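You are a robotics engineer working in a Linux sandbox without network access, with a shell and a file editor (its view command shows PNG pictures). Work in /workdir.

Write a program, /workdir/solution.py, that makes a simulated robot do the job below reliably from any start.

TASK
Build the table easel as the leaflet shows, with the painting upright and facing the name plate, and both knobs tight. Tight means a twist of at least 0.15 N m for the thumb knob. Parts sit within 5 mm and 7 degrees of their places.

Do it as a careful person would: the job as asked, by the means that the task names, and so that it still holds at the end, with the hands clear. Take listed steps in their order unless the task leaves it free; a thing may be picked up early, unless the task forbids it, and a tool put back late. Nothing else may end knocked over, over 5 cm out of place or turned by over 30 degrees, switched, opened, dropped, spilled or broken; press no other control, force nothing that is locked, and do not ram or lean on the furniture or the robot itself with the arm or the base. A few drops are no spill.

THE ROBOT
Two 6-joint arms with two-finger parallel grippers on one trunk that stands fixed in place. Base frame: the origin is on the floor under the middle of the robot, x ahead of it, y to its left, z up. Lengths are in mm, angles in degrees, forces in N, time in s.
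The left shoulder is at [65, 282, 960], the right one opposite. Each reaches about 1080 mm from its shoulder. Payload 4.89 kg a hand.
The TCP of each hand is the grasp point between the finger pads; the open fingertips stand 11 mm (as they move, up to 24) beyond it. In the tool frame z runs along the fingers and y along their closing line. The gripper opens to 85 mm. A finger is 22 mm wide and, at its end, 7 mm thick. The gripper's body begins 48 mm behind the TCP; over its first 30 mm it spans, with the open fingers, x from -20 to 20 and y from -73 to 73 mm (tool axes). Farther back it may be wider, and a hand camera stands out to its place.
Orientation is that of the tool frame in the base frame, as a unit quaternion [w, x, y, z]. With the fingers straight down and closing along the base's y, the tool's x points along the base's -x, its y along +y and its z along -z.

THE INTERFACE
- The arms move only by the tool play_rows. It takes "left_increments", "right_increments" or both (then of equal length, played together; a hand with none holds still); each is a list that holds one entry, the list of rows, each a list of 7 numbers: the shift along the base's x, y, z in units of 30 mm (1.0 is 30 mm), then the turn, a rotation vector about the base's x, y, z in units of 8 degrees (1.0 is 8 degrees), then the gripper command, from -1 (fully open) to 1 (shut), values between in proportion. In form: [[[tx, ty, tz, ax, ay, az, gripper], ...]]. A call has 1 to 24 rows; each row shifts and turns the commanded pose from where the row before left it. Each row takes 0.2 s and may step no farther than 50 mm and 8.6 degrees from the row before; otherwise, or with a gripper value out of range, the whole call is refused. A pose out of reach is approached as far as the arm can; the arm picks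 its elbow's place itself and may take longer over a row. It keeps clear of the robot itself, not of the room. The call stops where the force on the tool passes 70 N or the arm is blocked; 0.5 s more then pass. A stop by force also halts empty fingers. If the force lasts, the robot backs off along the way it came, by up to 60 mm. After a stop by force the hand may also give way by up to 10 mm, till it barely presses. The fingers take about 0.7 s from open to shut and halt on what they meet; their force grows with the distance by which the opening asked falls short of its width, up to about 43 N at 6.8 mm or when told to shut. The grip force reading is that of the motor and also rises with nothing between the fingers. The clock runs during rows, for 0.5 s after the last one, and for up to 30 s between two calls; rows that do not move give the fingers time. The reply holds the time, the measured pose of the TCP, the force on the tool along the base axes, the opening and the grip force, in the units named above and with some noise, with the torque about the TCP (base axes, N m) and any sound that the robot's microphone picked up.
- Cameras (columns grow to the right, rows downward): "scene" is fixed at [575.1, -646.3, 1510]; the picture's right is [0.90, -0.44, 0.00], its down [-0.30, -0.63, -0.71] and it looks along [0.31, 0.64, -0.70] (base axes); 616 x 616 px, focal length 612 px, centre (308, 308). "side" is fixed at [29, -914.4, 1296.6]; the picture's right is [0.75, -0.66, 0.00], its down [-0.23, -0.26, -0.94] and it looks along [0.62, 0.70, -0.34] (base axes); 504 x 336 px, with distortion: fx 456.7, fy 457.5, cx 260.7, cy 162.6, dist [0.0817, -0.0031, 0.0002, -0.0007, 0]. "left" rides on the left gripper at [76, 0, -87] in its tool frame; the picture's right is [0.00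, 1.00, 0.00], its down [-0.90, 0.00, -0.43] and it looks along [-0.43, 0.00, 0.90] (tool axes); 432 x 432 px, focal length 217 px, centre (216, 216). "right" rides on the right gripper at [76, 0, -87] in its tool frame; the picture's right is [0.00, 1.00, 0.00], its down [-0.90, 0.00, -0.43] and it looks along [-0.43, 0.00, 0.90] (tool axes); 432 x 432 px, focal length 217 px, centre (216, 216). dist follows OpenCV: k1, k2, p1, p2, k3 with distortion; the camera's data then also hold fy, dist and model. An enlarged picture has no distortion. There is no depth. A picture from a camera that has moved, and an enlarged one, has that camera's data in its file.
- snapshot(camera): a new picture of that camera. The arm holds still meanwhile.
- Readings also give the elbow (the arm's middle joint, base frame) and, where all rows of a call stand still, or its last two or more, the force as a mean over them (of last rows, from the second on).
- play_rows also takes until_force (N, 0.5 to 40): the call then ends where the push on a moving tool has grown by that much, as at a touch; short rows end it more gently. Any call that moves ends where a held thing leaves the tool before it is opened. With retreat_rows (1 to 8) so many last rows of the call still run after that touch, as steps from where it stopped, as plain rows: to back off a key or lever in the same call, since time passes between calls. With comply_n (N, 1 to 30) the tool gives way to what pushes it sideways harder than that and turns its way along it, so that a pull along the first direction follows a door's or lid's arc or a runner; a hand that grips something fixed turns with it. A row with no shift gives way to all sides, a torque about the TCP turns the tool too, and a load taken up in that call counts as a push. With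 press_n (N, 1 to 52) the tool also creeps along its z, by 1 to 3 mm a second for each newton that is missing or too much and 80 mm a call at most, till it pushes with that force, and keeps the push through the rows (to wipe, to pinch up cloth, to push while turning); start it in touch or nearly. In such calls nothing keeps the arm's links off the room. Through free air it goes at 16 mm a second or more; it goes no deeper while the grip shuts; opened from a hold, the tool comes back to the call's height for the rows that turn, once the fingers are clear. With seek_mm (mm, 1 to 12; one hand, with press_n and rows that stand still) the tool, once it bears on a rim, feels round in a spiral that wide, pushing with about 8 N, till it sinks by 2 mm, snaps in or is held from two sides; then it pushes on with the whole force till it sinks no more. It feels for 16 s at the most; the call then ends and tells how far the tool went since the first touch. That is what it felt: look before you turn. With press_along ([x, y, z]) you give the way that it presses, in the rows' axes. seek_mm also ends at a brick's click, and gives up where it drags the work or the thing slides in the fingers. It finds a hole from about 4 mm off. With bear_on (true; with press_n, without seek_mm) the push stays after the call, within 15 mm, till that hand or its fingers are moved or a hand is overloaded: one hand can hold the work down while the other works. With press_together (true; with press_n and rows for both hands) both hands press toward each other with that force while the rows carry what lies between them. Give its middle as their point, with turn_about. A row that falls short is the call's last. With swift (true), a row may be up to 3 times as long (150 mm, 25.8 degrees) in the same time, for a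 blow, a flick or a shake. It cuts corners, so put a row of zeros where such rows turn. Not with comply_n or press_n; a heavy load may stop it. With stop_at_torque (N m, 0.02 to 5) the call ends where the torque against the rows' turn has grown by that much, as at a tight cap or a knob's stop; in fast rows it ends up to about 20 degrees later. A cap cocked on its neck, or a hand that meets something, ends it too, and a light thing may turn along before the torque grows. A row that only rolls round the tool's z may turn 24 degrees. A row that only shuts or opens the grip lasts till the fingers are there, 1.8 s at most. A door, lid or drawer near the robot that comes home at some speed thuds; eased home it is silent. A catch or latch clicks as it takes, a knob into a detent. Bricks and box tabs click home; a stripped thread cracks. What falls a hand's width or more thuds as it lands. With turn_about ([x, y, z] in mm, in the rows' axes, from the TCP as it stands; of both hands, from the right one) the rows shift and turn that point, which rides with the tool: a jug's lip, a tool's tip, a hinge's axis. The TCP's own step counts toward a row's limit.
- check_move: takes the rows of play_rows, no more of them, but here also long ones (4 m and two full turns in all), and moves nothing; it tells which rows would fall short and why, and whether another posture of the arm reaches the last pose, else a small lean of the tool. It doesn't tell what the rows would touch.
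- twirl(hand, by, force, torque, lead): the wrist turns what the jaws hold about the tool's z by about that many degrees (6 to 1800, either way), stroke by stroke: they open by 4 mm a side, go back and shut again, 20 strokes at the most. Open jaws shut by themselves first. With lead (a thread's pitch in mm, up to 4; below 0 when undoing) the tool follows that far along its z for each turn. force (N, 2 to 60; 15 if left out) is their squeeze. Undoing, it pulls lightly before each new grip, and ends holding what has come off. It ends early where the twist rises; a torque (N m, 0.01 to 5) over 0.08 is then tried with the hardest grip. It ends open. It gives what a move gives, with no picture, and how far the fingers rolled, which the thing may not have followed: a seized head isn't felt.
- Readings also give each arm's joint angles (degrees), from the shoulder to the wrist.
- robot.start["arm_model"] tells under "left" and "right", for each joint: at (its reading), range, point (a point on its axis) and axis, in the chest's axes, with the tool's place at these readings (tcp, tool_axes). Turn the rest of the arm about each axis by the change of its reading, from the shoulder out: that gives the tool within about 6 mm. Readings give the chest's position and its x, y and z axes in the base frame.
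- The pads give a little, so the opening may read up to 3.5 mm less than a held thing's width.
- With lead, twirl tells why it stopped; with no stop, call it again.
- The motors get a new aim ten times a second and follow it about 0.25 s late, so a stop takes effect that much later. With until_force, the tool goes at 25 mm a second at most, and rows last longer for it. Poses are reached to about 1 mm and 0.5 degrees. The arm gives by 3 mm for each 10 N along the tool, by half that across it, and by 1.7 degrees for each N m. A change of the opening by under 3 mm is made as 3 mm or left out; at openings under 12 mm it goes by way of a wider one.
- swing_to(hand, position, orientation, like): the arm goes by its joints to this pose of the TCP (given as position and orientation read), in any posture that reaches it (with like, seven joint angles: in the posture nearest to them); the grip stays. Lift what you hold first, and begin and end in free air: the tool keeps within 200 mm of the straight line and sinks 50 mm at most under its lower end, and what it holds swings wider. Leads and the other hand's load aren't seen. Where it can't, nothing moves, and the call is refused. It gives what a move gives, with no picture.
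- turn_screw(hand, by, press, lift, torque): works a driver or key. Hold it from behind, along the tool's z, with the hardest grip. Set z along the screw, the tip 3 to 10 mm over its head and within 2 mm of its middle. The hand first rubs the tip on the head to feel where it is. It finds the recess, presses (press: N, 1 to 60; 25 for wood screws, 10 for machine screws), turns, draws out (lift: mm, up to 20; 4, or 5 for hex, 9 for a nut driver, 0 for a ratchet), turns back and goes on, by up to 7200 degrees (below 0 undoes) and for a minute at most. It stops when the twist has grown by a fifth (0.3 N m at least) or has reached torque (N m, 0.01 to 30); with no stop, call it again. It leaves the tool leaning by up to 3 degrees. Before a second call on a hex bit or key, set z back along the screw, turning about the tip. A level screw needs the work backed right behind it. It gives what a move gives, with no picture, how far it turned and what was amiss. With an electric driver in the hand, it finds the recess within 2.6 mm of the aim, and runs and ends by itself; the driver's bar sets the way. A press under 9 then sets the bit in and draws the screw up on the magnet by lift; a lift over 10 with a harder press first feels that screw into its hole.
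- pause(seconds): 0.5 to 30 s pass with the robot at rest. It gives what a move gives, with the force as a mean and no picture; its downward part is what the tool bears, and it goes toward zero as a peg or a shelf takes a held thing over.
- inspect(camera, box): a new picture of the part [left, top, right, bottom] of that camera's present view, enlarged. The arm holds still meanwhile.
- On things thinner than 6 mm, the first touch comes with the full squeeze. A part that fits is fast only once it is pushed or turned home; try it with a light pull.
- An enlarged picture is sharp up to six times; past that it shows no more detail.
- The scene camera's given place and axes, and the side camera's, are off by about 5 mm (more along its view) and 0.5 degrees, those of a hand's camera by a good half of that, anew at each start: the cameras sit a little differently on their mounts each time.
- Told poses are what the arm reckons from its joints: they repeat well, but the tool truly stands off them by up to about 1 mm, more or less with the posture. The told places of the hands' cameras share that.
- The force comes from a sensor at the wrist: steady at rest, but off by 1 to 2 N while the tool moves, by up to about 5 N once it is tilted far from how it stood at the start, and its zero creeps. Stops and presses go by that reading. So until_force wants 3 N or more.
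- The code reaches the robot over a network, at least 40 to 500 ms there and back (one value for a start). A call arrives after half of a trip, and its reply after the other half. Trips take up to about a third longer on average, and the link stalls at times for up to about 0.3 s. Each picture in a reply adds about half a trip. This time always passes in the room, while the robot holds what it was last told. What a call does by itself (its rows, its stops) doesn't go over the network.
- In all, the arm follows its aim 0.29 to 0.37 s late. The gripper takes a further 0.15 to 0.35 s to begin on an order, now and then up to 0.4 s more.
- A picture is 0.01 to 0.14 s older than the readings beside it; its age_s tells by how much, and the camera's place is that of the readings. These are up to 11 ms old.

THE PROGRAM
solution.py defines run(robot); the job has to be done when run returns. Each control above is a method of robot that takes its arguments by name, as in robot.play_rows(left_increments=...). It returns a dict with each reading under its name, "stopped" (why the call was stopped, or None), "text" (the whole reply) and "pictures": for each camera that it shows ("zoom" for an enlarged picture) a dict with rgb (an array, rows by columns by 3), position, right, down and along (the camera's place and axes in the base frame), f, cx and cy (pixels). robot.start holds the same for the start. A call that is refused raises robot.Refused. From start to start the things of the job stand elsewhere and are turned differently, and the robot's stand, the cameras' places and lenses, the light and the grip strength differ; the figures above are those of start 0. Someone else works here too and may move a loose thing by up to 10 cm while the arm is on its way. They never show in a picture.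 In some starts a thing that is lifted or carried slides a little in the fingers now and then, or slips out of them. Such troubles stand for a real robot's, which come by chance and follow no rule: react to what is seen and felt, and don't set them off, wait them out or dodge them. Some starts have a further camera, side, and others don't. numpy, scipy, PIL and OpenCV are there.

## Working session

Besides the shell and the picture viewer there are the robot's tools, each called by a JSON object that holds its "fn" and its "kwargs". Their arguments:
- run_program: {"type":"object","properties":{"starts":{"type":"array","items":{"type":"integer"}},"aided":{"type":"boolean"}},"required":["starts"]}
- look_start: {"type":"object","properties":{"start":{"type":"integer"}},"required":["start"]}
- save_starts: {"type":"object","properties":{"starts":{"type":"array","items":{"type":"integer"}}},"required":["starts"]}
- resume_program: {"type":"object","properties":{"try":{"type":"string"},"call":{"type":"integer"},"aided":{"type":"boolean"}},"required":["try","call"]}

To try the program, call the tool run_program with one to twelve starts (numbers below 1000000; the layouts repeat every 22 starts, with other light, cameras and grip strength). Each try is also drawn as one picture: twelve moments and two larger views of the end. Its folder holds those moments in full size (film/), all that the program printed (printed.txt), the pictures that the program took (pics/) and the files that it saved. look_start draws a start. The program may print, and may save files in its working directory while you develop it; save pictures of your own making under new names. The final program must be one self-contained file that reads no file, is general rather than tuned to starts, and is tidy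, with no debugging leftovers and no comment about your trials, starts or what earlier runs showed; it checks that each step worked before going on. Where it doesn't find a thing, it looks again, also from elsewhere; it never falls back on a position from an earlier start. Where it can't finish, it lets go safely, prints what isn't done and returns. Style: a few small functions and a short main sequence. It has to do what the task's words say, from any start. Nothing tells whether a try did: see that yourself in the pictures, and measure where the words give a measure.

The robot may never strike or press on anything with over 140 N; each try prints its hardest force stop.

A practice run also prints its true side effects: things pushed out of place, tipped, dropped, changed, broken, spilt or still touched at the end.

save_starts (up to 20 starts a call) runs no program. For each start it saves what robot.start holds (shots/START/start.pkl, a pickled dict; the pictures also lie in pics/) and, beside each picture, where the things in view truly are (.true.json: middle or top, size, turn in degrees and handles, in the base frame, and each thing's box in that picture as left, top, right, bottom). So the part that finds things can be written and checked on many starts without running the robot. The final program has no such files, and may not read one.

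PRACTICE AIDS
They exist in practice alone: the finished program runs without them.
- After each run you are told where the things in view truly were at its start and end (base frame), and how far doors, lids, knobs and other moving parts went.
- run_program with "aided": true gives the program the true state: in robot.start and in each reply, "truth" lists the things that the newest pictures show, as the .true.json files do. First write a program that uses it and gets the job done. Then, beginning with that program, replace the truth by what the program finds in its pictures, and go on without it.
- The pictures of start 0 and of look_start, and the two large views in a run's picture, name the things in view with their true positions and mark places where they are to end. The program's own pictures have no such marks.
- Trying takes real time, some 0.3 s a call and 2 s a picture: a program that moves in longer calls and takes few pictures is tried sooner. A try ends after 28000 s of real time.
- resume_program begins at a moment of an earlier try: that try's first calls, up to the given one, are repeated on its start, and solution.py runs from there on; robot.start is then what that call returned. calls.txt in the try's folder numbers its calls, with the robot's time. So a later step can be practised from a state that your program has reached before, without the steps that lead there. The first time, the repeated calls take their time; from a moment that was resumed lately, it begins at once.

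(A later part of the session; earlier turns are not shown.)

```bash
cd /workdir/dev; cat f_job.py
```

```text
# ---------------------------------------------------------------- looking

def calibrate(hand):
    """Finds how the hand's camera truly sits; tries other backgrounds if the fingers don't stand out."""
    lens = true_lens(hand.picture, hand.mount)
    for x, y in ((730, 280), (730, 500), (600, 400)):
        if lens is None:
            hand.travel(tool((x, hand.side * y, 1080)), rest=2)
            lens = true_lens(hand.cell.robot.snapshot(camera=hand.name)['pictures'][hand.name], hand.mount)
    if lens is None:
        raise Trouble(f'the {hand.name} camera does not show its fingers clearly')
    hand.lens = lens


def take_stock(cell, strays=()):
    """Looks over the whole table, and once more from other places if a part is missing."""
    views = []
    for x, places in ((730, (500, 280, 60)), (790, (400, 170, -30))):
        for hand, y in product(cell.hands, places):
            hand.travel(tool((x, hand.side * y, 1080), 0, 5), rest=2)
            views.append(hand.look())
        overhead = Overhead(views)
        if not identify(cell, overhead, strays):
            break
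    missing = [name for name in ('base', *SEATS) if name not in cell.parts]
    if missing:
        raise Trouble(f'not found: {", ".join(missing)}')
    if cell.table is None:
        cell.table = table_extent(overhead, cell.others())
        Solids.front = cell.table[0, 0]


def look_round(cell, part, marks, margin):
    """Pictures of some points near a part, from the free poses, well apart, that show them best."""
    solids, hidden, options, views = cell.solids(), cell.solids(but=[part]).hide, [], []
    centre, heights = marks.mean(0), {275, min(275, 70 + norm(np.ptp(marks, axis=0)))}
    places = product((-270, -180, -90, 0, 90), range(-210, 211, 70), heights)
    for hand, place, yaw, lean in product(cell.hands, places, (0, 70, -70), (0, 25)):
        T = tool(centre + place, yaw, lean)
        if hand.room(T, solids, 85) > 25:
            view = View(hand.picture, T @ hand.lens, hand.occluders(T))
            eye = view.eye[:3, 3]
            seen = view.shows(marks, 30) & ~hidden(eye, marks)
            options.append([1.5 * seen.mean() - norm(eye - centre) / 400 - abs(yaw) / 1000, eye, hand, T])
    for _ in range(4 if options else 0):
        _, eye, hand, T = max(options, key=lambda option: option[0])
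        for option in options:
            option[0] -= max(0, 1 - norm(option[1] - eye) / 200)
        with suppress(Trouble):
            hand.travel(T, rest=2)
            views.append(hand.look(marks, margin))
    return views


def examine(cell, part, marks, margin, guesses, slack=0.0):
    """Looks round some points for a part that may lie in any pose, and yields it as it may lie."""
    if views := look_round(cell, part, marks, margin):
        yield from find_fallen(part, guesses, views, np.r_[marks.mean(0)[:2], TABLE], cell.others(part), slack)


def confirm(cell, name):
    """Examines a part closely where it is thought to lie, and tells whether it is found."""
    part = cell.parts[name]
    cell.parts[name] = next(examine(cell, part, part.points(), 30, [part.T]), part)
    return cell.parts[name] is not part


def search(cell, name, last):
    """Looks for a stray part where it was last, where the survey has it, and then all round."""
    guess, done = cell.parts[name], []
    seat = cell.parts['base'].T @ shift(*SEATS[name])
    guesses = [guess.T, seat, shift(z=TABLE + SOCKET + SHOULDER - seat[2, 3]) @ seat]
    field = np.array(list(product((-90, -30, 30, 90), (-90, -30, 30, 90), [TABLE + 8])))
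    around = sorted(product((0, -180, 180, -360, 360, -540, 540), repeat=2), key=norm)
    for centre in [last.middle()[:2], guess.middle()[:2], *(last.middle()[:2] + around)]:
        centre = np.clip(centre, cell.table[0] + 70, cell.table[1] - 30)
        if all(norm(centre - old) > 80 for old in done):
            done.append(centre)
            cell.parts[name] = last
            for part in examine(cell, last, field + (*centre, 0), 90, guesses, 0.15):
                cell.parts[name] = part
                if confirm(cell, name):
                    return
    raise Trouble(f'the {name} is lost')


def standoffs(hand, T):
    """Free poses a little short of T, from which the camera sees what lies there."""
    solids = hand.cell.solids()
    poses = [shift(z=up) @ T @ shift(z=-back) for back, up in ((55, 30), (30, 50), (75, 15), (0, 75), (25, 30))]
    return [pose for pose in poses if hand.room(pose, solids, hand.asked) > 6] + [shift(z=LIFT) @ T]


def refit(cell, part, guess, views, freedoms, least=0.48):
    """Fits a guess at a part to the views, and adopts it if they show it."""
    found = fit(guess, views, cell.others(part), freedoms) > least
    if found:
        part.T = guess.T
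    return found


def locate(hand, part, T, mm=7.0, degrees=5.0):
    """Refits a part from a little short of the tool pose T, and tells whether it is there."""
    poses, freedoms = standoffs(hand, T), lying(part, mm, 15 if part.kind in ('collar', 'knob') else degrees)
    for pose in poses[:1] + poses[-2:-1]:
        hand.travel(pose, rest=2)
        if refit(hand.cell, part, copy(part), [hand.look(part.points(), mm + 8)], freedoms):
            return True
    return False


def check_hold(hand):
    """Refits the held part, which may have slid or swung between the pads."""
    part, view = hand.held, hand.look(hand.held.points(), 12)
    y, pads = view.tool[:3, 1], carry(view.tool, (0, 0, 12))
    x, swing = np.cross(y, Z), 3 if part.kind in ('collar', 'crest') else 8
    part.T = view.tool @ hand.hold
    guess = copy(part)
    fit(guess, [view], hand.cell.others(part), [twist(2 * x), twist(12 * Z), twist(axis=swing * y, about=pads)], 8)
    turns = 0.4 * x, 1.5 * y, (3 if part.kind == 'knob' else 0.4) * Z
    freedoms = [twist(1.5 * e) for e in (x, y, Z)] + [twist(axis=a, about=pads) for a in turns]
    refit(hand.cell, part, guess, [view], freedoms)
    hand.hold = inv(view.tool) @ part.T


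# ---------------------------------------------------------------- handling

# Offsets at which a part is tried in turn while it does not go in.
PECKS = np.array([(0, 0), (0, 1), (0, -1), (1, 0), (-1, 0), (1, 1), (-1, -1), (1, -1), (-1, 1), (0, 2), (0, -2)])


def take(hand, part, grip):
    """Shuts the fingers on a part after a close look at it."""
    hand.asked = hand.opening = grip.open
    if not locate(hand, part, part.T @ grip.T):
        raise Trouble(f'the {part.kind} is not where it was', part)
    hand.move(over(part.T @ grip.T, 24), rest=2)
    pads = carry(part.T @ grip.T, [(0, 0, 15)])
    if not refit(hand.cell, part, copy(part), [hand.look(pads, 75)], lying(part, 3, 0.5), 0.6):
        grip.cost += 2
        raise Trouble(f'the {part.kind} is not where it was', part)
    goal = part.T @ grip.T
    hand.move(over(goal, 20), rest=1)
    hand.follow(line(hand.aim, goal, 5), rest=1, until_force=8)
    short = (hand.pose() - goal)[:3, 3] @ (over(goal, 1) - goal)[:3, 3]
    if short < 2.5:
        hand.open(0)
    if short >= 2.5 or abs(hand.opening - grip.width + 1) > 3.5:
        grip.cost += 2
        let_go(hand, grip.open)
        raise Trouble(f'the fingers missed the {part.kind}', part)


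def let_go(hand, opening, rise=LIFT):
    hand.held = None
    hand.open(opening)
    hand.move(over(hand.aim, rise), 20)


def rise_to(hand, height):
    """Levels the held part by raising its low side, so that it cannot jam, and lifts it to this height."""
    part = hand.held
    level = shift(*part.T[:2, 3], part.underside()) @ turn(heading(part.T) * Z)
    poses = line(part.T, level, 4, 2) + line(level, shift(z=max(0, height - level[2, 3])) @ level, 10)
    hand.glide([T @ inv(hand.hold) for T in poses])


def pick(hand, part, grip):
    """Takes a part and lifts it; one that hangs on the posts is lifted right off them."""
    take(hand, part, grip)
    hand.held, hand.hold, hand.source = part, inv(grip.T), part.T
    axes = carry(hand.cell.parts['base'].T, list(product((SPAN, -SPAN), [POST_LINE], range(34, 190, 4))))
    if 'post 2' in hand.cell.seated and part.T[2, 2] > 0.98 and Solids([part]).distance(axes).min() < -2:
        rise_to(hand, TABLE + ENTRY['bar'] + 16)
    else:
        hand.move(shift(z=LIFT) @ hand.aim, 10)


def put_down(hand, spot):
    """Sets the held part down on the table, or in a slot; it tries round about while it stands on the rim."""
    part, floor = hand.held, Part(hand.held.kind, spot).points()[:, 2].min()
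    hand.travel(shift(z=LIFT) @ spot @ inv(hand.hold), rest=1)
    check_hold(hand)
    for x, y in 1.1 * PECKS:
        hand.move(shift(z=22) @ spot @ shift(x, y) @ inv(hand.hold), rest=1)
        hand.follow(line(hand.aim, shift(z=-27) @ hand.aim, 4), until_force=5)
        if floor > TABLE + 3:
            check_hold(hand)
        if floor <= TABLE + 3 or part.points()[:, 2].min() < floor + 5:
            break
    let_go(hand, hand.opening + 10)
    part.T = spot


def sight_slot(hand, spot):
    """Refits the part whose slot holds this pose of the held painting, and gives the pose anew."""
    cell, tried = hand.cell, []
    name = min(SLOTS, key=lambda name: norm(cell.parts[name].at(*SLOTS[name]) - Part('painting', spot).middle()))
    holder = cell.parts[name]
    marks, within = carry(holder.T, oblong(133, 10, 18, *SLOTS[name][:2])), inv(holder.T) @ spot
    for _ in range(3):
        hand.travel(vantage(hand, shift(z=LIFT) @ spot @ inv(hand.hold), marks, tried), rest=2)
        if sight_bearer(hand, name, marks):
            break
    return holder.T @ within


def drag(cell, part, goal):
    """Slides a part that is too wide or too far to lift; it is held by one of its holes."""
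    for _ in range(4):
        _, hand, grip = plan_drag(cell, part, goal)
        if hand is None:
            raise Trouble(f'the {part.kind} cannot be drawn nearer')
        take(hand, part, grip)
        hold = inv(part.T) @ hand.aim
        hand.glide([T @ hold for T in line(part.T, goal, 12, 3)], rest=1)
        part.T = goal
        let_go(hand, grip.open, 15)
        if not locate(hand, part, goal @ grip.T, 20, 12):
            raise Trouble(f'the {part.kind} did not follow the hand', part)
        d, r = gap(part.T, goal)
        if norm(d) < 12 and norm(r) < 6:
            return


def clear_lane(cell, part, site):
    """A path along which a part can slide; if there is none for the wide painting, loose parts are set aside."""
    path = slide_path(cell, part, cell.solids(but=[part]))
    if not path and part.kind == 'painting':
        loose = [name for name in SEATS if kind_of(name) in FLAT and name not in cell.seated
                 and (part.lies_flat() or Solids([part]).distance(cell.parts[name].points()).min() > 12)]
        path = slide_path(cell, part, cell.solids(but=[part, *map(cell.parts.get, loose)]))
        lane = Solids([Part(part.kind, shift(z=TABLE - part.points()[:, 2].min()) @ T) for T in path])
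        for name in loose:
            if lane.distance(cell.parts[name].points()).min() < 12:
                relocate(cell, name, site, lane)
    return path


def slide(cell, part, path):
    """Slides a part that no grip suits, with the fingertips pressed on its top, as long as it is seen to follow."""
    path, hand, press, opening = plan_slide(cell, part, path)
    hand.asked = hand.opening = opening
    if not locate(hand, part, part.T @ press):
        raise Trouble(f'the {part.kind} is not where it was', part)
    middles = [Part(part.kind, T).middle() for T in path]
    for leg in [middles[i:i + 8] for i in range(1, len(path), 8)] + [middles[-1:]]:
        hand.move(shift(z=12) @ part.T @ press, rest=1)
        hand.follow(line(hand.aim, shift(z=-16) @ hand.aim, 4), until_force=4)
        moves = [np.eye(4)] + [shift(*(middle - part.middle())[:2]) for middle in leg]
        poses = [T @ hand.aim for A, B in zip(moves, moves[1:]) for T in line(A, B, 12)]
        stopped = hand.follow([hand.aim] * 2 + poses, rest=1, press_n=5, press_along=[0, 0, -1])
        hand.move(shift(z=15) @ hand.aim, 8, rest=1)
        part.T = moves[-1] @ part.T
        due = part.points()
        seen = refit(cell, part, copy(part), [hand.look(due, 25)], lying(part, 12, 15, 2, 2), 0.62)
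        if stopped or not seen or norm(part.points() - due, axis=1).max() > 20:
            break
    hand.move(shift(z=LIFT) @ hand.aim)


def shove(part, hand, start, push):
    """Pushes a leaning part off what it leans on."""
    hand.asked = hand.opening = 0.0
    hand.travel(shift(z=LIFT) @ start, rest=2)
    hand.follow(line(hand.aim, start, 5), until_force=8)
    hand.follow(line(hand.aim, shift(*push) @ start, 5), until_force=10)
    part.T = shift(*(hand.aim - start)[:2, 3]) @ part.T
    hand.move(shift(z=LIFT) @ hand.aim, 10)


def work_free(cell, name, site):
    """Pushes or slides a part that no grip suits. What it touched may have gone along, and is looked for anew."""
    part = cell.parts[name]
    touches = cell.solids(but=[part]).distance(part.points()).min() < 4
    if abs(part.T[2, :3]).max() < 0.99 and (plan := plan_shove(cell, part)):
        shove(part, *plan)
    else:
        slide(cell, part, clear_lane(cell, part, site))
    if touches:
        take_stock(cell, [name])
    cell.parts[name] = part


def relocate(cell, name, site, lane=Solids([])):
    """Moves a part to a place off the lane from which it can be seated; a fallen one is turned up step by step."""
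    for _ in range(10):
        part = cell.parts[name]
        spot, hand, grip = plan_relocation(cell, name, site, lane)
        turned = spot is None or not (upright(part.T) and upright(spot))
        if spot is None:
            work_free(cell, name, site)
        elif hand is None:
            drag(cell, part, spot)
        else:
            pick(hand, part, grip)
            put_down(hand, sight_slot(hand, spot) if name == 'painting' else spot)
        if turned and not confirm(cell, name):
            raise Trouble(f'the {name} did not stay where it was put', part)
        if plan_seating(cell, name, site)[1]:
            return
    raise Trouble(f'the {name} cannot be made ready')


def place_base(cell):
    """Draws the base to where both arms reach it; parts in the way are set aside."""
    site, away = choose_site(cell)
    stays, lane = site is cell.parts['base'].T, sweep(cell.parts['base'], site)
    for name in [name for name in SEATS if cell.parts[name] in away or not upright(cell.parts[name].T)]:
        relocate(cell, name, site, lane)
    if not stays:
        drag(cell, cell.parts['base'], site)


# ---------------------------------------------------------------- seating

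def bearers(name):
    """The parts that lead this one to its seat, with points that mark where it enters them."""
    kind, _, number = name.partition(' ')
    if kind in ('post', 'plate'):
        return {'base': oblong(*SIZE[kind][:2], 30, *SEATS[name][:2])}
    if kind in ('painting', 'crest'):
        return {'ledge': oblong(133, 10, 18)} if kind == 'painting' else {'rail': MORTISE + 12 * Z}
    top = np.r_[oblong(10, 10, SHOULDER), [186.5 * Z]]
    return {f'post {n}': top for n in number or '12'}


def vantage(hand, near, marks, tried):
    """The free pose, close to this one and not yet tried, from which the camera best sees these points."""
    cell, part = hand.cell, hand.held
    solids, load = cell.solids(but=[part]), carry(hand.hold, OUTLINE[part.kind])
    aside = near[:3, 1]
    ahead = np.cross(aside, Z)
    best = (-1e9, near)
    for x, y, z, lean in product((0, 40, 80, 120), (25, -25, 45, -45, 70, -70), (0, 40, 90), (0, 20)):
        T = shift(*x * ahead + y * aside + z * Z) @ near @ turn(-lean * Y)
        cost = (norm((T - near)[:3, 3]) + 3 * lean + norm((T - hand.aim)[:3, 3]) / 10) / 400
        cost += any(norm((T - old)[:3, 3]) < 35 for old in tried)
        if 1 - cost > best[0] and hand.room(T, solids, load=load) > 8:
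            view = View(hand.picture, T @ hand.lens, hand.occluders(T))
            hidden = Solids([*cell.others(part), Part(part.kind, T @ hand.hold)]).hide
            seen = [view.shows(marks + d, 25) & ~hidden(view.eye[:3, 3], marks + d) for d in (3 * aside, -3 * aside)]
            best = max(best, (np.mean(seen) - cost, T), key=lambda option: option[0])
    tried.append(best[1])
    return best[1]


def sight_bearer(hand, name, marks):
    """Refits a part of the easel that the next one goes onto, and tells whether it is there."""
    cell, part = hand.cell, hand.cell.parts[name]
    anchor = part.at(z=SHOULDER if part.kind == 'post' else 0)
    if part.kind == 'post' and 'rail' in cell.seated:
        if not sight_bearer(hand, 'rail', marks):
            return False
        anchor = min((cell.parts['rail'].at(x) for x in (SPAN, -SPAN)), key=lambda hole: norm(hole - anchor))
    height = TABLE + SEATS.get(name, (0, 0, 0))[2]
    guess = Part(part.kind, shift(*anchor[:2], height) @ turn(heading(part.T) * Z))
    if part.kind != 'post':
        views = [hand.look(part.points(), 8), hand.look(marks, 25)]
        return refit(cell, part, guess, views, lying(guess, 6, 3, 0.3, 1.0))
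    freedoms = [twist(1.2 * X), twist(1.2 * Y), twist(0.3 * Z)]
    if 'rail' not in cell.seated:
        freedoms = [twist(5 * X), twist(5 * Y), twist(0.7 * Z)]
        freedoms += [twist(axis=a, about=guess.at(z=175)) for a in (1.5 * X, 1.5 * Y, 3 * Z)]
    return refit(cell, part, guess, [hand.look(marks, 18)], freedoms)


def seat_and_mouth(cell, name):
    """Poses of a part in its seat and where it begins to enter."""
    base, leads = cell.parts['base'].T, [cell.parts[n] for n in bearers(name)]
    seat, lead = base @ shift(*SEATS[name]), leads[0]
    entry = TABLE + ENTRY[kind_of(name)]
    if lead.kind == 'base':
        return seat, shift(z=entry - TABLE - SEATS[name][2]) @ seat
    poses = []
    for height in (TABLE + SEATS[name][2], entry):
        points = np.array([part.at(z=height - part.T[2, 3]) for part in leads])
        along = points[0] - points[1] if len(leads) == 2 else lead.T[:3, 0]
        off = (np.degrees(np.arctan2(along[1], along[0])) - heading(base) + 45) % 90 - 45
        poses.append(shift(*points.mean(0)[:2], height) @ turn((heading(base) + off) * Z))
    return poses


def hover(hand, name, yaw, tried):
    """Brings the held part beside its place, so that the camera sees both, and refits them."""
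    cell = hand.cell
    near = shift(z=22) @ seat_and_mouth(cell, name)[1] @ turn(yaw * Z) @ inv(hand.hold)
    for bearer, marks in bearers(name).items():
        marks = carry(cell.parts[bearer].T, marks)
        hand.travel(vantage(hand, near, marks, tried), rest=2)
        if not sight_bearer(hand, bearer, marks):
            return False
    check_hold(hand)
    return True


def peck(hand, above, seat):
    """Lowers the held part from the one pose toward the other till it bears, and gives its height."""
    rise_to(hand, above[2, 3])
    hand.move(above @ inv(hand.hold), rest=2)
    hand.follow(line(hand.aim, shift(z=-5) @ seat @ inv(hand.hold), 4), until_force=8)
    return hand.held.T[2, 3]


def shortfall(hand, seat):
    """How far the held part is seen to be over its seat."""
    check_hold(hand)
    return hand.held.underside() - seat[2, 3]


def ease_home(hand, seat, short):
    """Works a part that has entered down to its seat. The bar is shifted till its groove takes the painting."""
    part = hand.held
    for x, y in ((2, 0), (4, 0), (2, 2), (2, -2), (4, 3), (4, -3)) if part.kind == 'bar' else [(0, 0)] * 2:
        if short > 3:
            aim = seat @ shift(x * np.sign(part.T[2, 0]), y)
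            above = shift(*(aim if part.kind == 'bar' else part.T)[:2, 3], part.underside() + 2)
            peck(hand, above @ turn(heading(part.T) * Z), aim)
            short = min(short, shortfall(hand, seat))
    return short < 6


def lower(hand, seat, mouth, pecks):
    """Lowers the held part into its seat; tries round about while it stands on a rim."""
    depth = mouth[2, 3] - seat[2, 3]
    for x, y in pecks * (0.9 if depth < 11 else 1.5):
        peck(hand, mouth @ shift(x, y, 4), seat @ shift(x, y))
        if (short := shortfall(hand, seat)) < depth - min(26 if depth > 30 else 7, depth / 2):
            return ease_home(hand, seat @ shift(x, y), short)
    return False


def catch_thread(hand, seat, mouth, pecks):
    """Sets the held knob on its stud. It has caught if it sinks 2 mm below the tip, which is 8 over the rail."""
    inward = hand.cell.parts['rail'].at() - seat[:3, 3]
    beside = shift(*35 * inward[:2] / norm(inward[:2]))
    rail = peck(hand, beside @ shift(z=6) @ mouth, beside @ seat)
    for x, y in pecks * 1.3:
        if 4 < peck(hand, mouth @ shift(x, y, rail - seat[2, 3] + 3), seat @ shift(x, y)) - rail < 7:
            return True
    hand.move(turn(45 * Z, hand.held.at()) @ hand.aim)
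    return False


def insert(hand, name, yaw):
    """Brings the held part into its seat; looks again from elsewhere if it does not go in."""
    tried, way = [], catch_thread if hand.held.kind == 'knob' else lower
    for count in (5, 11, 11):
        if hover(hand, name, yaw, tried):
            seat, mouth = (T @ turn(yaw * Z) for T in seat_and_mouth(hand.cell, name))
            hand.travel(shift(z=16) @ mouth @ inv(hand.hold))
            if way(hand, seat, mouth, PECKS[:count]):
                return
            rise_to(hand, mouth[2, 3] + 16)
    raise Trouble(f'the {name} does not go in')


def tighten(hand):
    """Screws the held knob down till the twist is well over what counts as tight."""
    knob, hand.held = hand.held, None
    for _ in range(6):
        stopped = hand.note(hand.cell.robot.twirl(hand=hand.name, by=1800, force=20, torque=0.22, lead=1.0))
        hand.aim = hand.pose()
        if stopped:
            break
    if 'torque asked' not in (stopped or ''):
        raise Trouble('the knob did not screw on', knob)


def install(cell, name):
    """One step of the leaflet: fetches a part, seats it, and looks whether it stays there."""
    site = cell.parts['base'].T
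    if plan_seating(cell, name, site)[1] is None:
        relocate(cell, name, site)
        if in_seat(cell, name):
            return cell.seated.append(name)
    _, hand, grip, goal = plan_seating(cell, name, site)
    part, yaw = cell.parts[name], heading(inv(site) @ goal)
    unsure = name == 'plate' and not upright(part.T)
    pick(hand, part, grip)
    insert(hand, name, yaw)
    rise = ENTRY[part.kind] + TABLE - part.T[2, 3] + 22
    if part.kind == 'knob':
        tighten(hand)
    let_go(hand, grip.width + 8, rise)
    part.T = seat_and_mouth(cell, name)[0] @ turn(yaw * Z)
    if not locate(hand, part, part.T @ grip.T, 6, 3) or (unsure and confirm(cell, name) and not in_seat(cell, name)):
        raise Trouble(f'the {name} is not in its seat', part)
    cell.seated.append(name)


def in_seat(cell, name):
    d, r = gap(cell.parts['base'].T @ shift(*SEATS[name]), cell.parts[name].T)
    return norm(d) < 3.5 and any(norm(gap(turn(yaw * Z), turn(r))[1]) < 5 for yaw in ALIKE.get(kind_of(name), [0]))
```

```bash
cd /workdir/runs/034_start158; ls; cat printed.txt; wc -l calls.txt; tail -150 calls.txt | cut -c1-170; ls pics | wc -l
```

```text
calls.txt
film
film.png
pics
printed.txt
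solution.py
Trying again: the fingers missed the base.
Trying again: the fingers missed the base.
Trying again: the plate does not go in.
The easel is built.
776 calls.txt
627 1387.5 s play_rows
628 1389.4 s play_rows
629 1391.5 s play_rows
630 1393.0 s play_rows
631 1394.5 s play_rows
632 1394.5 s inspect
633 1396.3 s play_rows
634 1398.5 s play_rows
635 1399.8 s play_rows
636 1400.8 s play_rows
637 1404.0 s play_rows
638 1410.0 s play_rows
639 1411.0 s play_rows
640 1412.3 s play_rows
641 1412.4 s inspect
642 1414.3 s play_rows
643 1414.4 s inspect
644 1415.7 s play_rows
645 1417.4 s play_rows
646 1419.3 s play_rows
647 1420.8 s play_rows
648 1425.7 s play_rows
649 1425.8 s inspect
650 1425.9 s inspect
651 1426.5 s inspect
652 1428.5 s play_rows
653 1429.5 s play_rows
654 1430.8 s play_rows
655 1432.2 s play_rows
656 1432.3 s inspect
657 1434.3 s play_rows
658 1435.6 s play_rows
659 1437.0 s play_rows
660 1437.1 s inspect
661 1439.1 s play_rows
662 1440.4 s play_rows
663 1441.6 s play_rows
664 1441.7 s inspect
665 1443.7 s play_rows
666 1445.0 s play_rows
667 1446.4 s play_rows
668 1446.5 s inspect
669 1448.4 s play_rows
670 1449.7 s play_rows
671 1450.9 s play_rows
672 1451.0 s inspect
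673 1453.4 s play_rows
674 1454.7 s play_rows
675 1454.8 s inspect
676 1454.9 s inspect
677 1455.5 s inspect
678 1457.3 s play_rows
679 1458.4 s play_rows
680 1459.7 s play_rows
681 1461.1 s play_rows
682 1461.2 s inspect
683 1463.2 s play_rows
684 1464.5 s play_rows
685 1465.8 s play_rows
686 1465.9 s inspect
687 1467.9 s play_rows
688 1469.2 s play_rows
689 1470.6 s play_rows
690 1470.7 s inspect
691 1472.8 s play_rows
692 1474.0 s play_rows
693 1475.2 s play_rows
694 1475.3 s inspect
695 1477.4 s play_rows
696 1478.7 s play_rows
697 1480.0 s play_rows
698 1480.0 s inspect
699 1482.1 s play_rows
700 1483.4 s play_rows
701 1484.8 s play_rows
702 1484.8 s inspect
703 1486.9 s play_rows
704 1488.2 s play_rows
705 1489.5 s play_rows
706 1489.5 s inspect
707 1491.6 s play_rows
708 1492.9 s play_rows
709 1494.3 s play_rows
710 1494.3 s inspect
711 1496.4 s play_rows
712 1497.7 s play_rows
713 1499.1 s play_rows
714 1499.2 s inspect
715 1501.1 s play_rows
716 1502.4 s play_rows
717 1503.7 s play_rows
718 1503.8 s inspect
719 1505.9 s play_rows
720 1507.2 s play_rows
721 1508.6 s play_rows
722 1508.7 s inspect
723 1511.0 s play_rows
724 1514.2 s play_rows
725 1514.2 s inspect
726 1514.4 s inspect
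727 1515.0 s inspect
728 1516.9 s play_rows
729 1518.0 s play_rows
730 1519.3 s play_rows
731 1520.7 s play_rows
732 1520.7 s inspect
733 1522.8 s play_rows
734 1524.0 s play_rows
735 1525.3 s play_rows
736 1525.4 s inspect
737 1527.3 s play_rows
738 1528.6 s play_rows
739 1529.8 s play_rows
740 1529.9 s inspect
741 1532.1 s play_rows
742 1533.3 s play_rows
743 1534.7 s play_rows
744 1534.8 s inspect
745 1536.8 s play_rows
746 1538.2 s play_rows
747 1539.4 s play_rows
748 1539.5 s inspect
749 1541.6 s play_rows
750 1542.9 s play_rows
751 1544.3 s play_rows
752 1544.4 s inspect
753 1546.5 s play_rows
754 1547.8 s play_rows
755 1549.1 s play_rows
756 1549.2 s inspect
757 1551.3 s play_rows
758 1552.5 s play_rows
759 1553.9 s play_rows
760 1554.0 s inspect
761 1556.1 s play_rows
762 1557.4 s play_rows
763 1558.7 s play_rows
764 1558.8 s inspect
765 1560.3 s play_rows
766 1561.6 s play_rows
767 1563.5 s play_rows
768 1563.6 s inspect
769 1565.1 s play_rows
770 1566.2 s play_rows
771 1567.7 s play_rows
772 1567.8 s inspect
773 1573.8 s play_rows
774 1575.0 s play_rows
775 1575.9 s play_rows
776 1577.2 s play_rows
448
```

```bash
cd /workdir/dev; cat t_log.py t_job.py t_truth.py t_resume.py t_force.py t_x.py; cat lib.py; cat build.sh
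```

```text
import pickle, time as _time
np.set_printoptions(precision=2, suppress=True, linewidth=170)
_print, _log = print, []


def print(*a):
    text = ' '.join(map(str, a))
    if not _log:
        _log.append(open('log.txt', 'w'))
    _log[0].write(text + '\n'); _log[0].flush()
    if text.startswith(('Trying', 'Not done', 'The easel')):
        _print(text[:200])


DEV = dict(truth={}, n=0, cell=None, depth=0, fits=[], calls=0)


def _true_of(part):
    best = None
    for t in DEV['truth'].values():
        if NAMES.get(t['name']) == part.kind:
            d = norm(np.array(t['centre']) - part.middle())
            if best is None or d < best[0]:
                best = (d, t)


class Spy:
    def __init__(self, robot):
        self._r, self.start, self.Refused = robot, robot.start, robot.Refused
        self._note(robot.start)

    def _note(self, reply):
        if reply.get('truth'):
            DEV['truth'] = dict(enumerate(reply['truth']))

    def __getattr__(self, name):
        def call(**kw):
            if _time.time() - DEV.setdefault('t0', _time.time()) > globals().get('LIMIT', 1e9):
                raise SystemError('time limit of the harness')
            reply = getattr(self._r, name)(**kw)
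            DEV['calls'] += 1
            self._note(reply)
            if reply.get('stopped'):
                h = 'left' if 'left_increments' in kw or kw.get('hand') == 'left' else 'right'
                print('      [%d] stop:' % DEV['calls'], reply['stopped'][:70], 'F', reply.get(h + '_force'), 'M', reply.get(h + '_moment'), 'op', reply.get(h + '_opening'))
            if name == 'twirl':
                print('   twirl', reply['fingers rolled'], reply['strokes'], reply['stopped'], reply['time_s'], reply[kw['hand'] + '_position'])
            if 'sound' in reply.get('text', '').lower() or 'thud' in reply.get('text', ''):
                print('      [%d] heard:' % DEV['calls'], [l for l in reply['text'].splitlines() if 'sound' in l.lower() or 'thud' in l])
            return reply
        return call


_fit = fit


def fit(part, views, others, freedoms, *a, **kw):
    before = part.T
    q = _fit(part, views, others, freedoms, *a, **kw)
    import sys
    caller = sys._getframe(1).f_code.co_name
    if caller == '<genexpr>': caller = sys._getframe(2).f_code.co_name
    if caller == 'refit':
        caller = sys._getframe(2).f_code.co_name
        d, r = gap(before, part.T)
        t = _true_of(part)
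        err = (part.middle() - t['centre']) if t else None
        DEV['n'] += 1
        print('    fit#%d [%d] t=%.0f %s %s q=%.2f moved' % (DEV['n'], DEV['calls'], DEV['cell'].readings.get('time_s', 0), caller, part.kind, q), d, r, 'err', err, t and 'yaw %.1f/%s z%s' % (heading(part.T), t['yaw'], t['foot_top_z']))
        im = overlay(views[0], [part], others, 2 if views[0].rgb.shape[0] < 500 else 1)
        cv2.imwrite('f%03d_%s.jpg' % (DEV['n'], part.kind.replace(' ', '')), im[:, :, ::-1])
        DEV['fits'].append(dict(n=DEV['n'], caller=caller, kind=part.kind, before=before, after=part.T, q=q, views=[dump(v) for v in views],
                                others=[(o.kind, o.T) for o in others], freedoms=np.array(freedoms), truth=t))
    return q


def save_state(cell, tag):
    state = dict(parts={n: (p.kind, p.T) for n, p in cell.parts.items()}, table=cell.table, seated=list(cell.seated), calls=DEV['calls'], start={k: v for k, v in cell.robot.start.items()},
                 hands=[dict(aim=h.aim, lens=h.lens, mount=h.mount, opening=h.opening, asked=h.asked, picture={k: v for k, v in h.picture.items()}) for h in cell.hands])
    pickle.dump(state, open('state_%s.pkl' % tag.replace(' ', ''), 'wb'))
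    print('== state', tag, 'call', DEV['calls'], 't', cell.readings.get('time_s'), 'real %.0f' % ((_time.time() - DEV.get('t0', 0)) / 60))


_follow = Hand.follow


def _logged_follow(self, poses, rest=0, **options):
    r = _follow(self, poses, rest, **options)
    d, w = gap(self.aim, self.pose())
    if (norm(d) > 1.2 or norm(w) > 0.4) and (rest or options) or norm(d) > 6:
        print('      [%d] off aim' % DEV['calls'], d, w, 'rest', rest, options, 'F', self.reading('force'))
    return r


Hand.follow = _logged_follow


_peck, _install, _take_stock, _pick, _drag, _see, _choose = peck, install, take_stock, pick, drag, see_through, choose_site


def peck(hand, above, seat):
    h = _peck(hand, above, seat)
    print('   peck above seat %.1f' % (h - seat[2, 3]))
    return h


_shortfall = shortfall


def shortfall(hand, seat):
    h = _shortfall(hand, seat)
    print('   shortfall %.1f' % h)
    return h


def pick(hand, part, grip):
    print('  pick', part.kind, hand.name, 'lean', 180 - _tilt(part.T @ grip.T), 'w', round(grip.width), 'cost %.1f' % grip.cost, 'at', part.at(), round(heading(part.T)))
    return _pick(hand, part, grip)


def drag(cell, part, goal):
    print('  drag', part.kind, part.at(), round(heading(part.T)), '->', goal[:2, 3], round(heading(goal)))
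    return _drag(cell, part, goal)


def take_stock(cell, strays=()):
    DEV['n'] += 1
    if cell.parts:
        cv2.imwrite('f%03d_lost.jpg' % DEV['n'], cell.look().rgb[:, :, ::-1])
        for t in DEV['truth'].values():
            if t['name'] in NAMES and (t.get('tilt') or 0) > 3:
                print('   TILTED', t)
        save_state(cell, 'lost%d' % DEV['n'])
    try:
        _take_stock(cell, strays)
    finally:
        errs = [(round(norm(p.middle() - _true_of(p)['centre']), 1), n) for n, p in cell.parts.items() if _true_of(p)]
        print('  stock', sorted(errs)[::-1][:4], len(cell.parts), 'table', None if cell.table is None else cell.table.ravel())


def see_through(cell, step, *names):
    _see(cell, step, *names)
    save_state(cell, names[0] if names else 'site')


_find_fallen, _plan_relocation, _put_down = find_fallen, plan_relocation, put_down
DEV['finds'] = []


def _tilt(T):
    return round(float(np.degrees(np.arccos(np.clip(T[2, 2], -1, 1)))))


def find_fallen(last, guesses, views, centre, others, slack):
    t0 = _time.process_time()
    ts = [t for t in DEV['truth'].values() if NAMES.get(t['name']) == last.kind and all(norm(o.middle() - t['centre']) > 8 for o in others if o.kind == last.kind)]
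    t = ts[0] if ts else None
    gen = _find_fallen(last, guesses, views, centre, others, slack)
    while True:
        part = next(gen, None)
        DEV['n'] += 1
        print('  find#%d [%d] %s %s at' % (DEV['n'], DEV['calls'], 'far' if slack else 'near', last.kind), centre[:2].round(), '->', part and 'tilt %d q %.2f err %s' % (_tilt(part.T), match(part, views, others), t and (part.middle() - t['centre']).round(1)),
              'true', t and (t['centre'], t.get('tilt'), t['foot_top_z'][0]), 'cpu %.0f' % (_time.process_time() - t0))
        cv2.imwrite('f%03d_find.jpg' % DEV['n'], np.hstack([overlay(v, [part] if part else [], others) for v in views])[:, :, ::-1])
        DEV['finds'].append(dict(n=DEV['n'], kind=last.kind, last=last.T, guesses=guesses, views=[dump(v) for v in views], centre=centre, others=[(o.kind, o.T) for o in others], t=t, found=part and part.T, slack=slack))
        pickle.dump(DEV['finds'], open('finds.pkl', 'wb'))
        if part is None:
            return
        yield part


_plan_shove = plan_shove


def plan_shove(cell, part):
    t0 = _time.process_time()
    r = _plan_shove(cell, part)
    print('  shove', part.kind, r and (r[0].name, r[1][:3, 3].round(), r[2].round()), 'cpu %.0f' % (_time.process_time() - t0))
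    return r


def plan_relocation(cell, name, site, lane):
    t0 = _time.process_time()
    save_state(cell, 'reloc%d' % DEV['n'])
    spot, hand, grip = _plan_relocation(cell, name, site, lane)
    print('  relocate', name, 'tilt', _tilt(cell.parts[name].T), '->', 'slide' if spot is None else (_tilt(spot), spot[:3, 3].round()), 'cpu %.0f' % (_time.process_time() - t0))
    return spot, hand, grip


_plan_slide = plan_slide


def put_down(hand, spot):
    _put_down(hand, spot)
    t = _true_of(hand.cell.parts['painting'])
    print('  put down; painting true', t and (t['centre'], t.get('tilt'), t['foot_top_z']))


def plan_slide(cell, part, path):
    t0 = _time.process_time()
    r = _plan_slide(cell, part, path)
    print('  slide', part.kind, r[1].name, len(r[0]), 'steps', part.middle().round(), '->', Part(part.kind, r[0][-1]).middle().round(), 'turn', gap(part.T, r[0][-1])[1].round(), 'cpu %.0f' % (_time.process_time() - t0))
    return r


_run, _Cell = run, Cell


class Cell(_Cell):
    def __init__(self, robot):
        super().__init__(robot)
        DEV['cell'] = self


def run(robot):
    try:
        _run(Spy(robot))
    except BaseException:
        import traceback
        print(traceback.format_exc())
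        raise
    finally:
        pickle.dump(DEV['fits'], open('fits.pkl', 'wb'))


NAMES = {'easel base': 'base', 'easel post': 'post', 'collar': 'collar', 'easel ledge': 'ledge', 'panel painting': 'painting',
         'clamp bar': 'bar', 'top rail': 'rail', 'sun crest': 'crest', 'stamped name plate': 'plate', 'thumb knob': 'knob',
         'post block': 'post block', 'panel block': 'panel block'}


def true_parts(things):
    parts = {}
    for t in things:
        kind = NAMES.get(t['name'])
        if kind:
            name = kind
            if kind in ('post', 'collar', 'knob'):
                name = kind + (' 2' if kind + ' 1' in parts else ' 1')
            parts[name] = Part(kind, shift(*t['centre'][:2], t['foot_top_z'][0]) @ turn((t['yaw'] + 15 * (kind == 'knob')) * Z))
    if 'panel block' not in parts and 'plate' in parts and 'painting' in parts:
        parts['panel block'] = Part('panel block', shift(*(parts['plate'].at() + parts['painting'].at())[:2] / 2, 740) @ turn(heading(parts['plate'].T) * Z))
    if 'post block' not in parts and 'crest' in parts:
        parts['post block'] = Part('post block', shift(*parts['crest'].at()[:2], 740) @ turn(heading(parts['crest'].T) * Z))
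    return parts


def dump(view):
    return dict(rgb=view.rgb, eye=view.eye, balls=view.balls, f=view.f, cx=view.centre[0] + .5, cy=view.centre[1] + .5, tool=getattr(view, 'tool', None))


def undump(d):
    v = View(d, d['eye'], d['balls']); v.tool = d['tool']
    return v


def overlay(view, parts, others=(), scale=1, color=(0, 255, 0)):
    im = cv2.resize(view.rgb, None, fx=scale, fy=scale, interpolation=cv2.INTER_CUBIC)
    for p in parts:
        pts, _ = visible_edges(p, view, [o for o in others if o is not p])
        for u, v in (view.project(pts) + .5) * scale - .5:
            cv2.circle(im, (int(round(u * 16)), int(round(v * 16))), 12, color, -1, cv2.LINE_AA, 4)
    return im


def restore(cell, st):
    cell.parts = {n: Part(k, T) for n, (k, T) in st['parts'].items()}
    cell.table, cell.seated = st['table'], list(st['seated'])
    Solids.front = cell.table[0, 0]
    for h, d in zip(cell.hands, st['hands']):
        for k, v in d.items():
            setattr(h, k, v)


def run(robot):
    st = pickle.load(open('/workdir/runs/' + RESUME, 'rb'))
    robot = Spy(robot)
    DEV['calls'] = st['calls']
    robot.start = st.get('start') or pickle.load(open('/workdir/shots/0/start.pkl', 'rb'))
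    cell = DEV['cell'] = Cell(robot)
    restore(cell, st)
    cell.readings.update(robot.pause(seconds=0.5))
    try:
        job(cell)
    except Trouble as e:
        print('TROUBLE', e)
    finally:
        pickle.dump(DEV['fits'], open('fits.pkl', 'wb'))

_insert = insert
DEV['dropped'] = set()


def insert(hand, name, yaw):
    cell = hand.cell
    rng = DEV.setdefault('rng', np.random.default_rng(int(abs(cell.robot.start['left_position'][0] * 10 + cell.robot.start['right_position'][1] * 1000))))
    chance = DEV.setdefault('chance', CHANCE[int(rng.integers(len(CHANCE)))] if isinstance(CHANCE, list) else CHANCE)
    if name not in DEV['dropped'] and rng.random() < chance.get(kind_of(name), 0):
        DEV['dropped'].add(name)
        near = shift(z=22) @ seat_and_mouth(cell, name)[1] @ turn(yaw * Z) @ inv(hand.hold)
        route = hand.route(near)
        k = int(rng.integers(2, max(4, min(18, len(route) - 2))))
        path = ([hand.aim] + route)[:k + 4]
        k = max(1, len(path) - 4)
        rows = [[*(d / 30).tolist(), *(r / 8).tolist(), 1 if i < k else 1 - min(85, hand.opening + 8) / 42.5] for i, (d, r) in enumerate(map(gap, path, path[1:]))]
        hand.note(cell.robot.play_rows(**{f'{hand.name}_increments': [rows]}))
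        hand.aim = hand.pose()
        part, hand.held = hand.held, None
        hand.open(85)
        print('FORCED DROP', name, 'row', k, 'of', len(route), part.middle())
        raise Trouble(f'forced drop of {name}', part)
    DEV['dropped'].add(name)
    return _insert(hand, name, yaw)


_see2 = see_through


def see_through(cell, step, *names):
    _see2(cell, step, *names)
    if names and names[0] == LAST:
        raise Trouble('harness ends here')

CHANCE, LAST, LIMIT = [{'painting': 1, 'bar': 1}, {'painting': 1, 'bar': 1}, {'bar': 1}], 'bar', 80 * 60
import glob, os
_d=os.path.dirname(os.path.abspath(__file__))
for _f in sorted(glob.glob(_d+'/[a-h]_*.py'))+[_d+'/t_truth.py']:
    exec(compile(open(_f).read(),_f,'exec'))
import pickle, time
from PIL import Image
np.set_printoptions(precision=2,suppress=True,linewidth=160)
def sheet(ims,cols,f='/tmp/m.png'):
    h=max(i.shape[0] for i in ims); w=max(i.shape[1] for i in ims)
    M=np.zeros((-(-len(ims)//cols)*h,cols*w,3),'u1')
    for k,i in enumerate(ims): M[k//cols*h:k//cols*h+i.shape[0],k%cols*w:k%cols*w+i.shape[1]]=i
    Image.fromarray(M).save(f)
class _R: pass
def load_state(f):
    st=pickle.load(open(f,'rb')); r=_R(); r.start=pickle.load(open(_d+'/../shots/0/start.pkl','rb'))
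    cell=Cell(r); restore(cell,st); return cell
#!/bin/bash
cd /workdir/dev; cat [a-h]_*.py "$@" > ../solution.py; python -m py_compile ../solution.py && wc -l ../solution.py
```

```bash
cd /workdir/runs/034_start158; awk '{printf "%s%s ", $1, ($4=="inspect"?"i":($4=="twirl"?"T":""))} END{print ""}' calls.txt | fold -w 200 | tail -12; ls pics | grep png | tail -70 | tr '\n' ' '
```

```text
259 260 261i 262 263i 264 265i 266 267 268 269 270 271i 272 273i 274i 275 276 277 278 279i 280 281 282 283i 284 285 286i 287 288i 289 290 291 292 293 294 295i 296 297 298 299 300 301i 302 303i 304 305
 306 307 308 309i 310i 311i 312i 313 314 315 316 317 318 319 320 321 322 323 324 325 326 327 328 329 330 331 332 333 334 335i 336i 337i 338i 339 340 341 342 343 344 345 346 347 348 349 350 351 352 353
 354 355T 356T 357T 358 359 360 361 362i 363 364i 365 366i 367 368 369 370 371 372i 373i 374i 375i 376 377 378 379 380 381 382 383T 384T 385T 386 387 388 389 390i 391 392 393i 394 395i 396 397i 398 39
9 400 401 402 403i 404i 405i 406 407 408 409 410i 411 412 413 414i 415 416 417 418i 419 420i 421 422 423i 424 425i 426 427 428 429 430 431 432i 433i 434i 435 436 437 438 439i 440 441 442 443i 444 445 
446 447i 448 449 450 451i 452 453 454 455i 456 457 458i 459i 460i 461 462 463 464 465i 466 467 468 469i 470 471 472 473i 474 475 476 477i 478 479 480 481i 482 483 484 485i 486 487 488 489i 490 491 492
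 493i 494 495 496 497i 498 499 500 501i 502 503 504 505i 506 507 508i 509i 510i 511 512 513 514 515i 516 517 518 519i 520 521 522 523i 524 525 526 527i 528 529 530 531i 532 533 534 535i 536 537 538 53
9i 540 541 542 543i 544 545 546 547i 548 549 550 551i 552 553 554 555i 556 557 558 559i 560 561 562i 563 564 565i 566 567 568i 569 570 571 572 573 574 575 576i 577 578i 579 580i 581 582 583i 584 585i 
586 587i 588 589i 590 591i 592 593 594i 595 596i 597 598i 599 600i 601 602 603i 604 605i 606 607i 608 609i 610 611i 612 613i 614 615i 616 617i 618 619 620i 621 622i 623 624i 625 626i 627 628 629 630 6
31 632i 633 634 635 636 637 638 639 640 641i 642 643i 644 645 646 647 648 649i 650i 651i 652 653 654 655 656i 657 658 659 660i 661 662 663 664i 665 666 667 668i 669 670 671 672i 673 674 675i 676i 677i
 678 679 680 681 682i 683 684 685 686i 687 688 689 690i 691 692 693 694i 695 696 697 698i 699 700 701 702i 703 704 705 706i 707 708 709 710i 711 712 713 714i 715 716 717 718i 719 720 721 722i 723 724 
725i 726i 727i 728 729 730 731 732i 733 734 735 736i 737 738 739 740i 741 742 743 744i 745 746 747 748i 749 750 751 752i 753 754 755 756i 757 758 759 760i 761 762 763 764i 765 766 767 768i 769 770 771
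 772i 773 774 775 776 
595_zoom.png 599_zoom.png 603_zoom.png 607_zoom.png 610_zoom.png 613_zoom.png 616_zoom.png 624_zoom.png 626_zoom.png 628_zoom.png 632_zoom.png 634_zoom.png 636_zoom.png 638_zoom.png 640_zoom.png 643_zoom.png 645_zoom.png 647_zoom.png 649_zoom.png 652_zoom.png 654_zoom.png 657_zoom.png 659_zoom.png 661_zoom.png 663_zoom.png 665_zoom.png 667_zoom.png 670_zoom.png 672_zoom.png 674_zoom.png 676_zoom.png 683_zoom.png 692_zoom.png 694_zoom.png 700_zoom.png 701_zoom.png 702_zoom.png 707_zoom.png 711_zoom.png 715_zoom.png 719_zoom.png 723_zoom.png 726_zoom.png 727_zoom.png 728_zoom.png 733_zoom.png 737_zoom.png 742_zoom.png 746_zoom.png 750_zoom.png 754_zoom.png 758_zoom.png 762_zoom.png 766_zoom.png 770_zoom.png 774_zoom.png 777_zoom.png 778_zoom.png 779_zoom.png 784_zoom.png 788_zoom.png 792_zoom.png 796_zoom.png 800_zoom.png 804_zoom.png 809_zoom.png 813_zoom.png 817_zoom.png 821_zoom.png 825_zoom.png 
```

```bash
cd /workdir/runs/034_start158; ls pics | grep png | sort -n | tr '\n' ' ' | fold -w 220 | tail -9; cat /workdir/mont.py; ls pics | grep -c png; grep -c inspect calls.txt
```

```text
om.png 310_zoom.png 315_zoom.png 319_zoom.png 323_zoom.png 325_zoom.png 332_zoom.png 338_zoom.png 340_zoom.png 347_zoom.png 348_zoom.png 349_zoom.png 350_zoom.png 374_zoom.png 375_zoom.png 376_zoom.png 377_zoom.png 403_z
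oom.png 406_zoom.png 408_zoom.png 414_zoom.png 415_zoom.png 416_zoom.png 417_zoom.png 434_zoom.png 437_zoom.png 439_zoom.png 441_zoom.png 448_zoom.png 449_zoom.png 450_zoom.png 455_zoom.png 459_zoom.png 463_zoom.png 465_
zoom.png 468_zoom.png 470_zoom.png 477_zoom.png 478_zoom.png 479_zoom.png 485_zoom.png 489_zoom.png 493_zoom.png 497_zoom.png 501_zoom.png 504_zoom.png 505_zoom.png 506_zoom.png 511_zoom.png 515_zoom.png 519_zoom.png 523
_zoom.png 527_zoom.png 531_zoom.png 536_zoom.png 540_zoom.png 544_zoom.png 548_zoom.png 552_zoom.png 555_zoom.png 556_zoom.png 557_zoom.png 562_zoom.png 566_zoom.png 570_zoom.png 574_zoom.png 578_zoom.png 582_zoom.png 58
7_zoom.png 591_zoom.png 595_zoom.png 599_zoom.png 603_zoom.png 607_zoom.png 610_zoom.png 613_zoom.png 616_zoom.png 624_zoom.png 626_zoom.png 628_zoom.png 632_zoom.png 634_zoom.png 636_zoom.png 638_zoom.png 640_zoom.png 6
43_zoom.png 645_zoom.png 647_zoom.png 649_zoom.png 652_zoom.png 654_zoom.png 657_zoom.png 659_zoom.png 661_zoom.png 663_zoom.png 665_zoom.png 667_zoom.png 670_zoom.png 672_zoom.png 674_zoom.png 676_zoom.png 683_zoom.png 
692_zoom.png 694_zoom.png 700_zoom.png 701_zoom.png 702_zoom.png 707_zoom.png 711_zoom.png 715_zoom.png 719_zoom.png 723_zoom.png 726_zoom.png 727_zoom.png 728_zoom.png 733_zoom.png 737_zoom.png 742_zoom.png 746_zoom.png
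 750_zoom.png 754_zoom.png 758_zoom.png 762_zoom.png 766_zoom.png 770_zoom.png 774_zoom.png 777_zoom.png 778_zoom.png 779_zoom.png 784_zoom.png 788_zoom.png 792_zoom.png 796_zoom.png 800_zoom.png 804_zoom.png 809_zoom.pn
g 813_zoom.png 817_zoom.png 821_zoom.png 825_zoom.png import sys
from PIL import Image, ImageDraw
out=sys.argv[1]; cols=int(sys.argv[2]); size=int(sys.argv[3]); fs=sys.argv[4:]
rows=(len(fs)+cols-1)//cols
M=Image.new('RGB',(cols*size,rows*size))
for i,f in enumerate(fs):
    im=Image.open(f).convert('RGB'); s=size/max(im.size); im=im.resize((int(im.size[0]*s),int(im.size[1]*s)),Image.LANCZOS)
    ImageDraw.Draw(im).text((3,3),'/'.join(f.split('/')[-3:])[-40:],fill=(255,0,255))
    M.paste(im,((i%cols)*size,(i//cols)*size))
M.save(out)
224
220
```

```bash
cd /workdir/runs/034_start158/pics; python /workdir/mont.py /tmp/m.png 5 380 465_zoom.png 468_zoom.png 470_zoom.png 477_zoom.png 478_zoom.png 479_zoom.png 485_zoom.png 489_zoom.png 493_zoom.png 497_zoom.png 504_zoom.png 505_zoom.png 506_zoom.png 511_zoom.png 515_zoom.png 555_zoom.png 556_zoom.png 557_zoom.png 607_zoom.png 610_zoom.png
```

```text
(no output)
```

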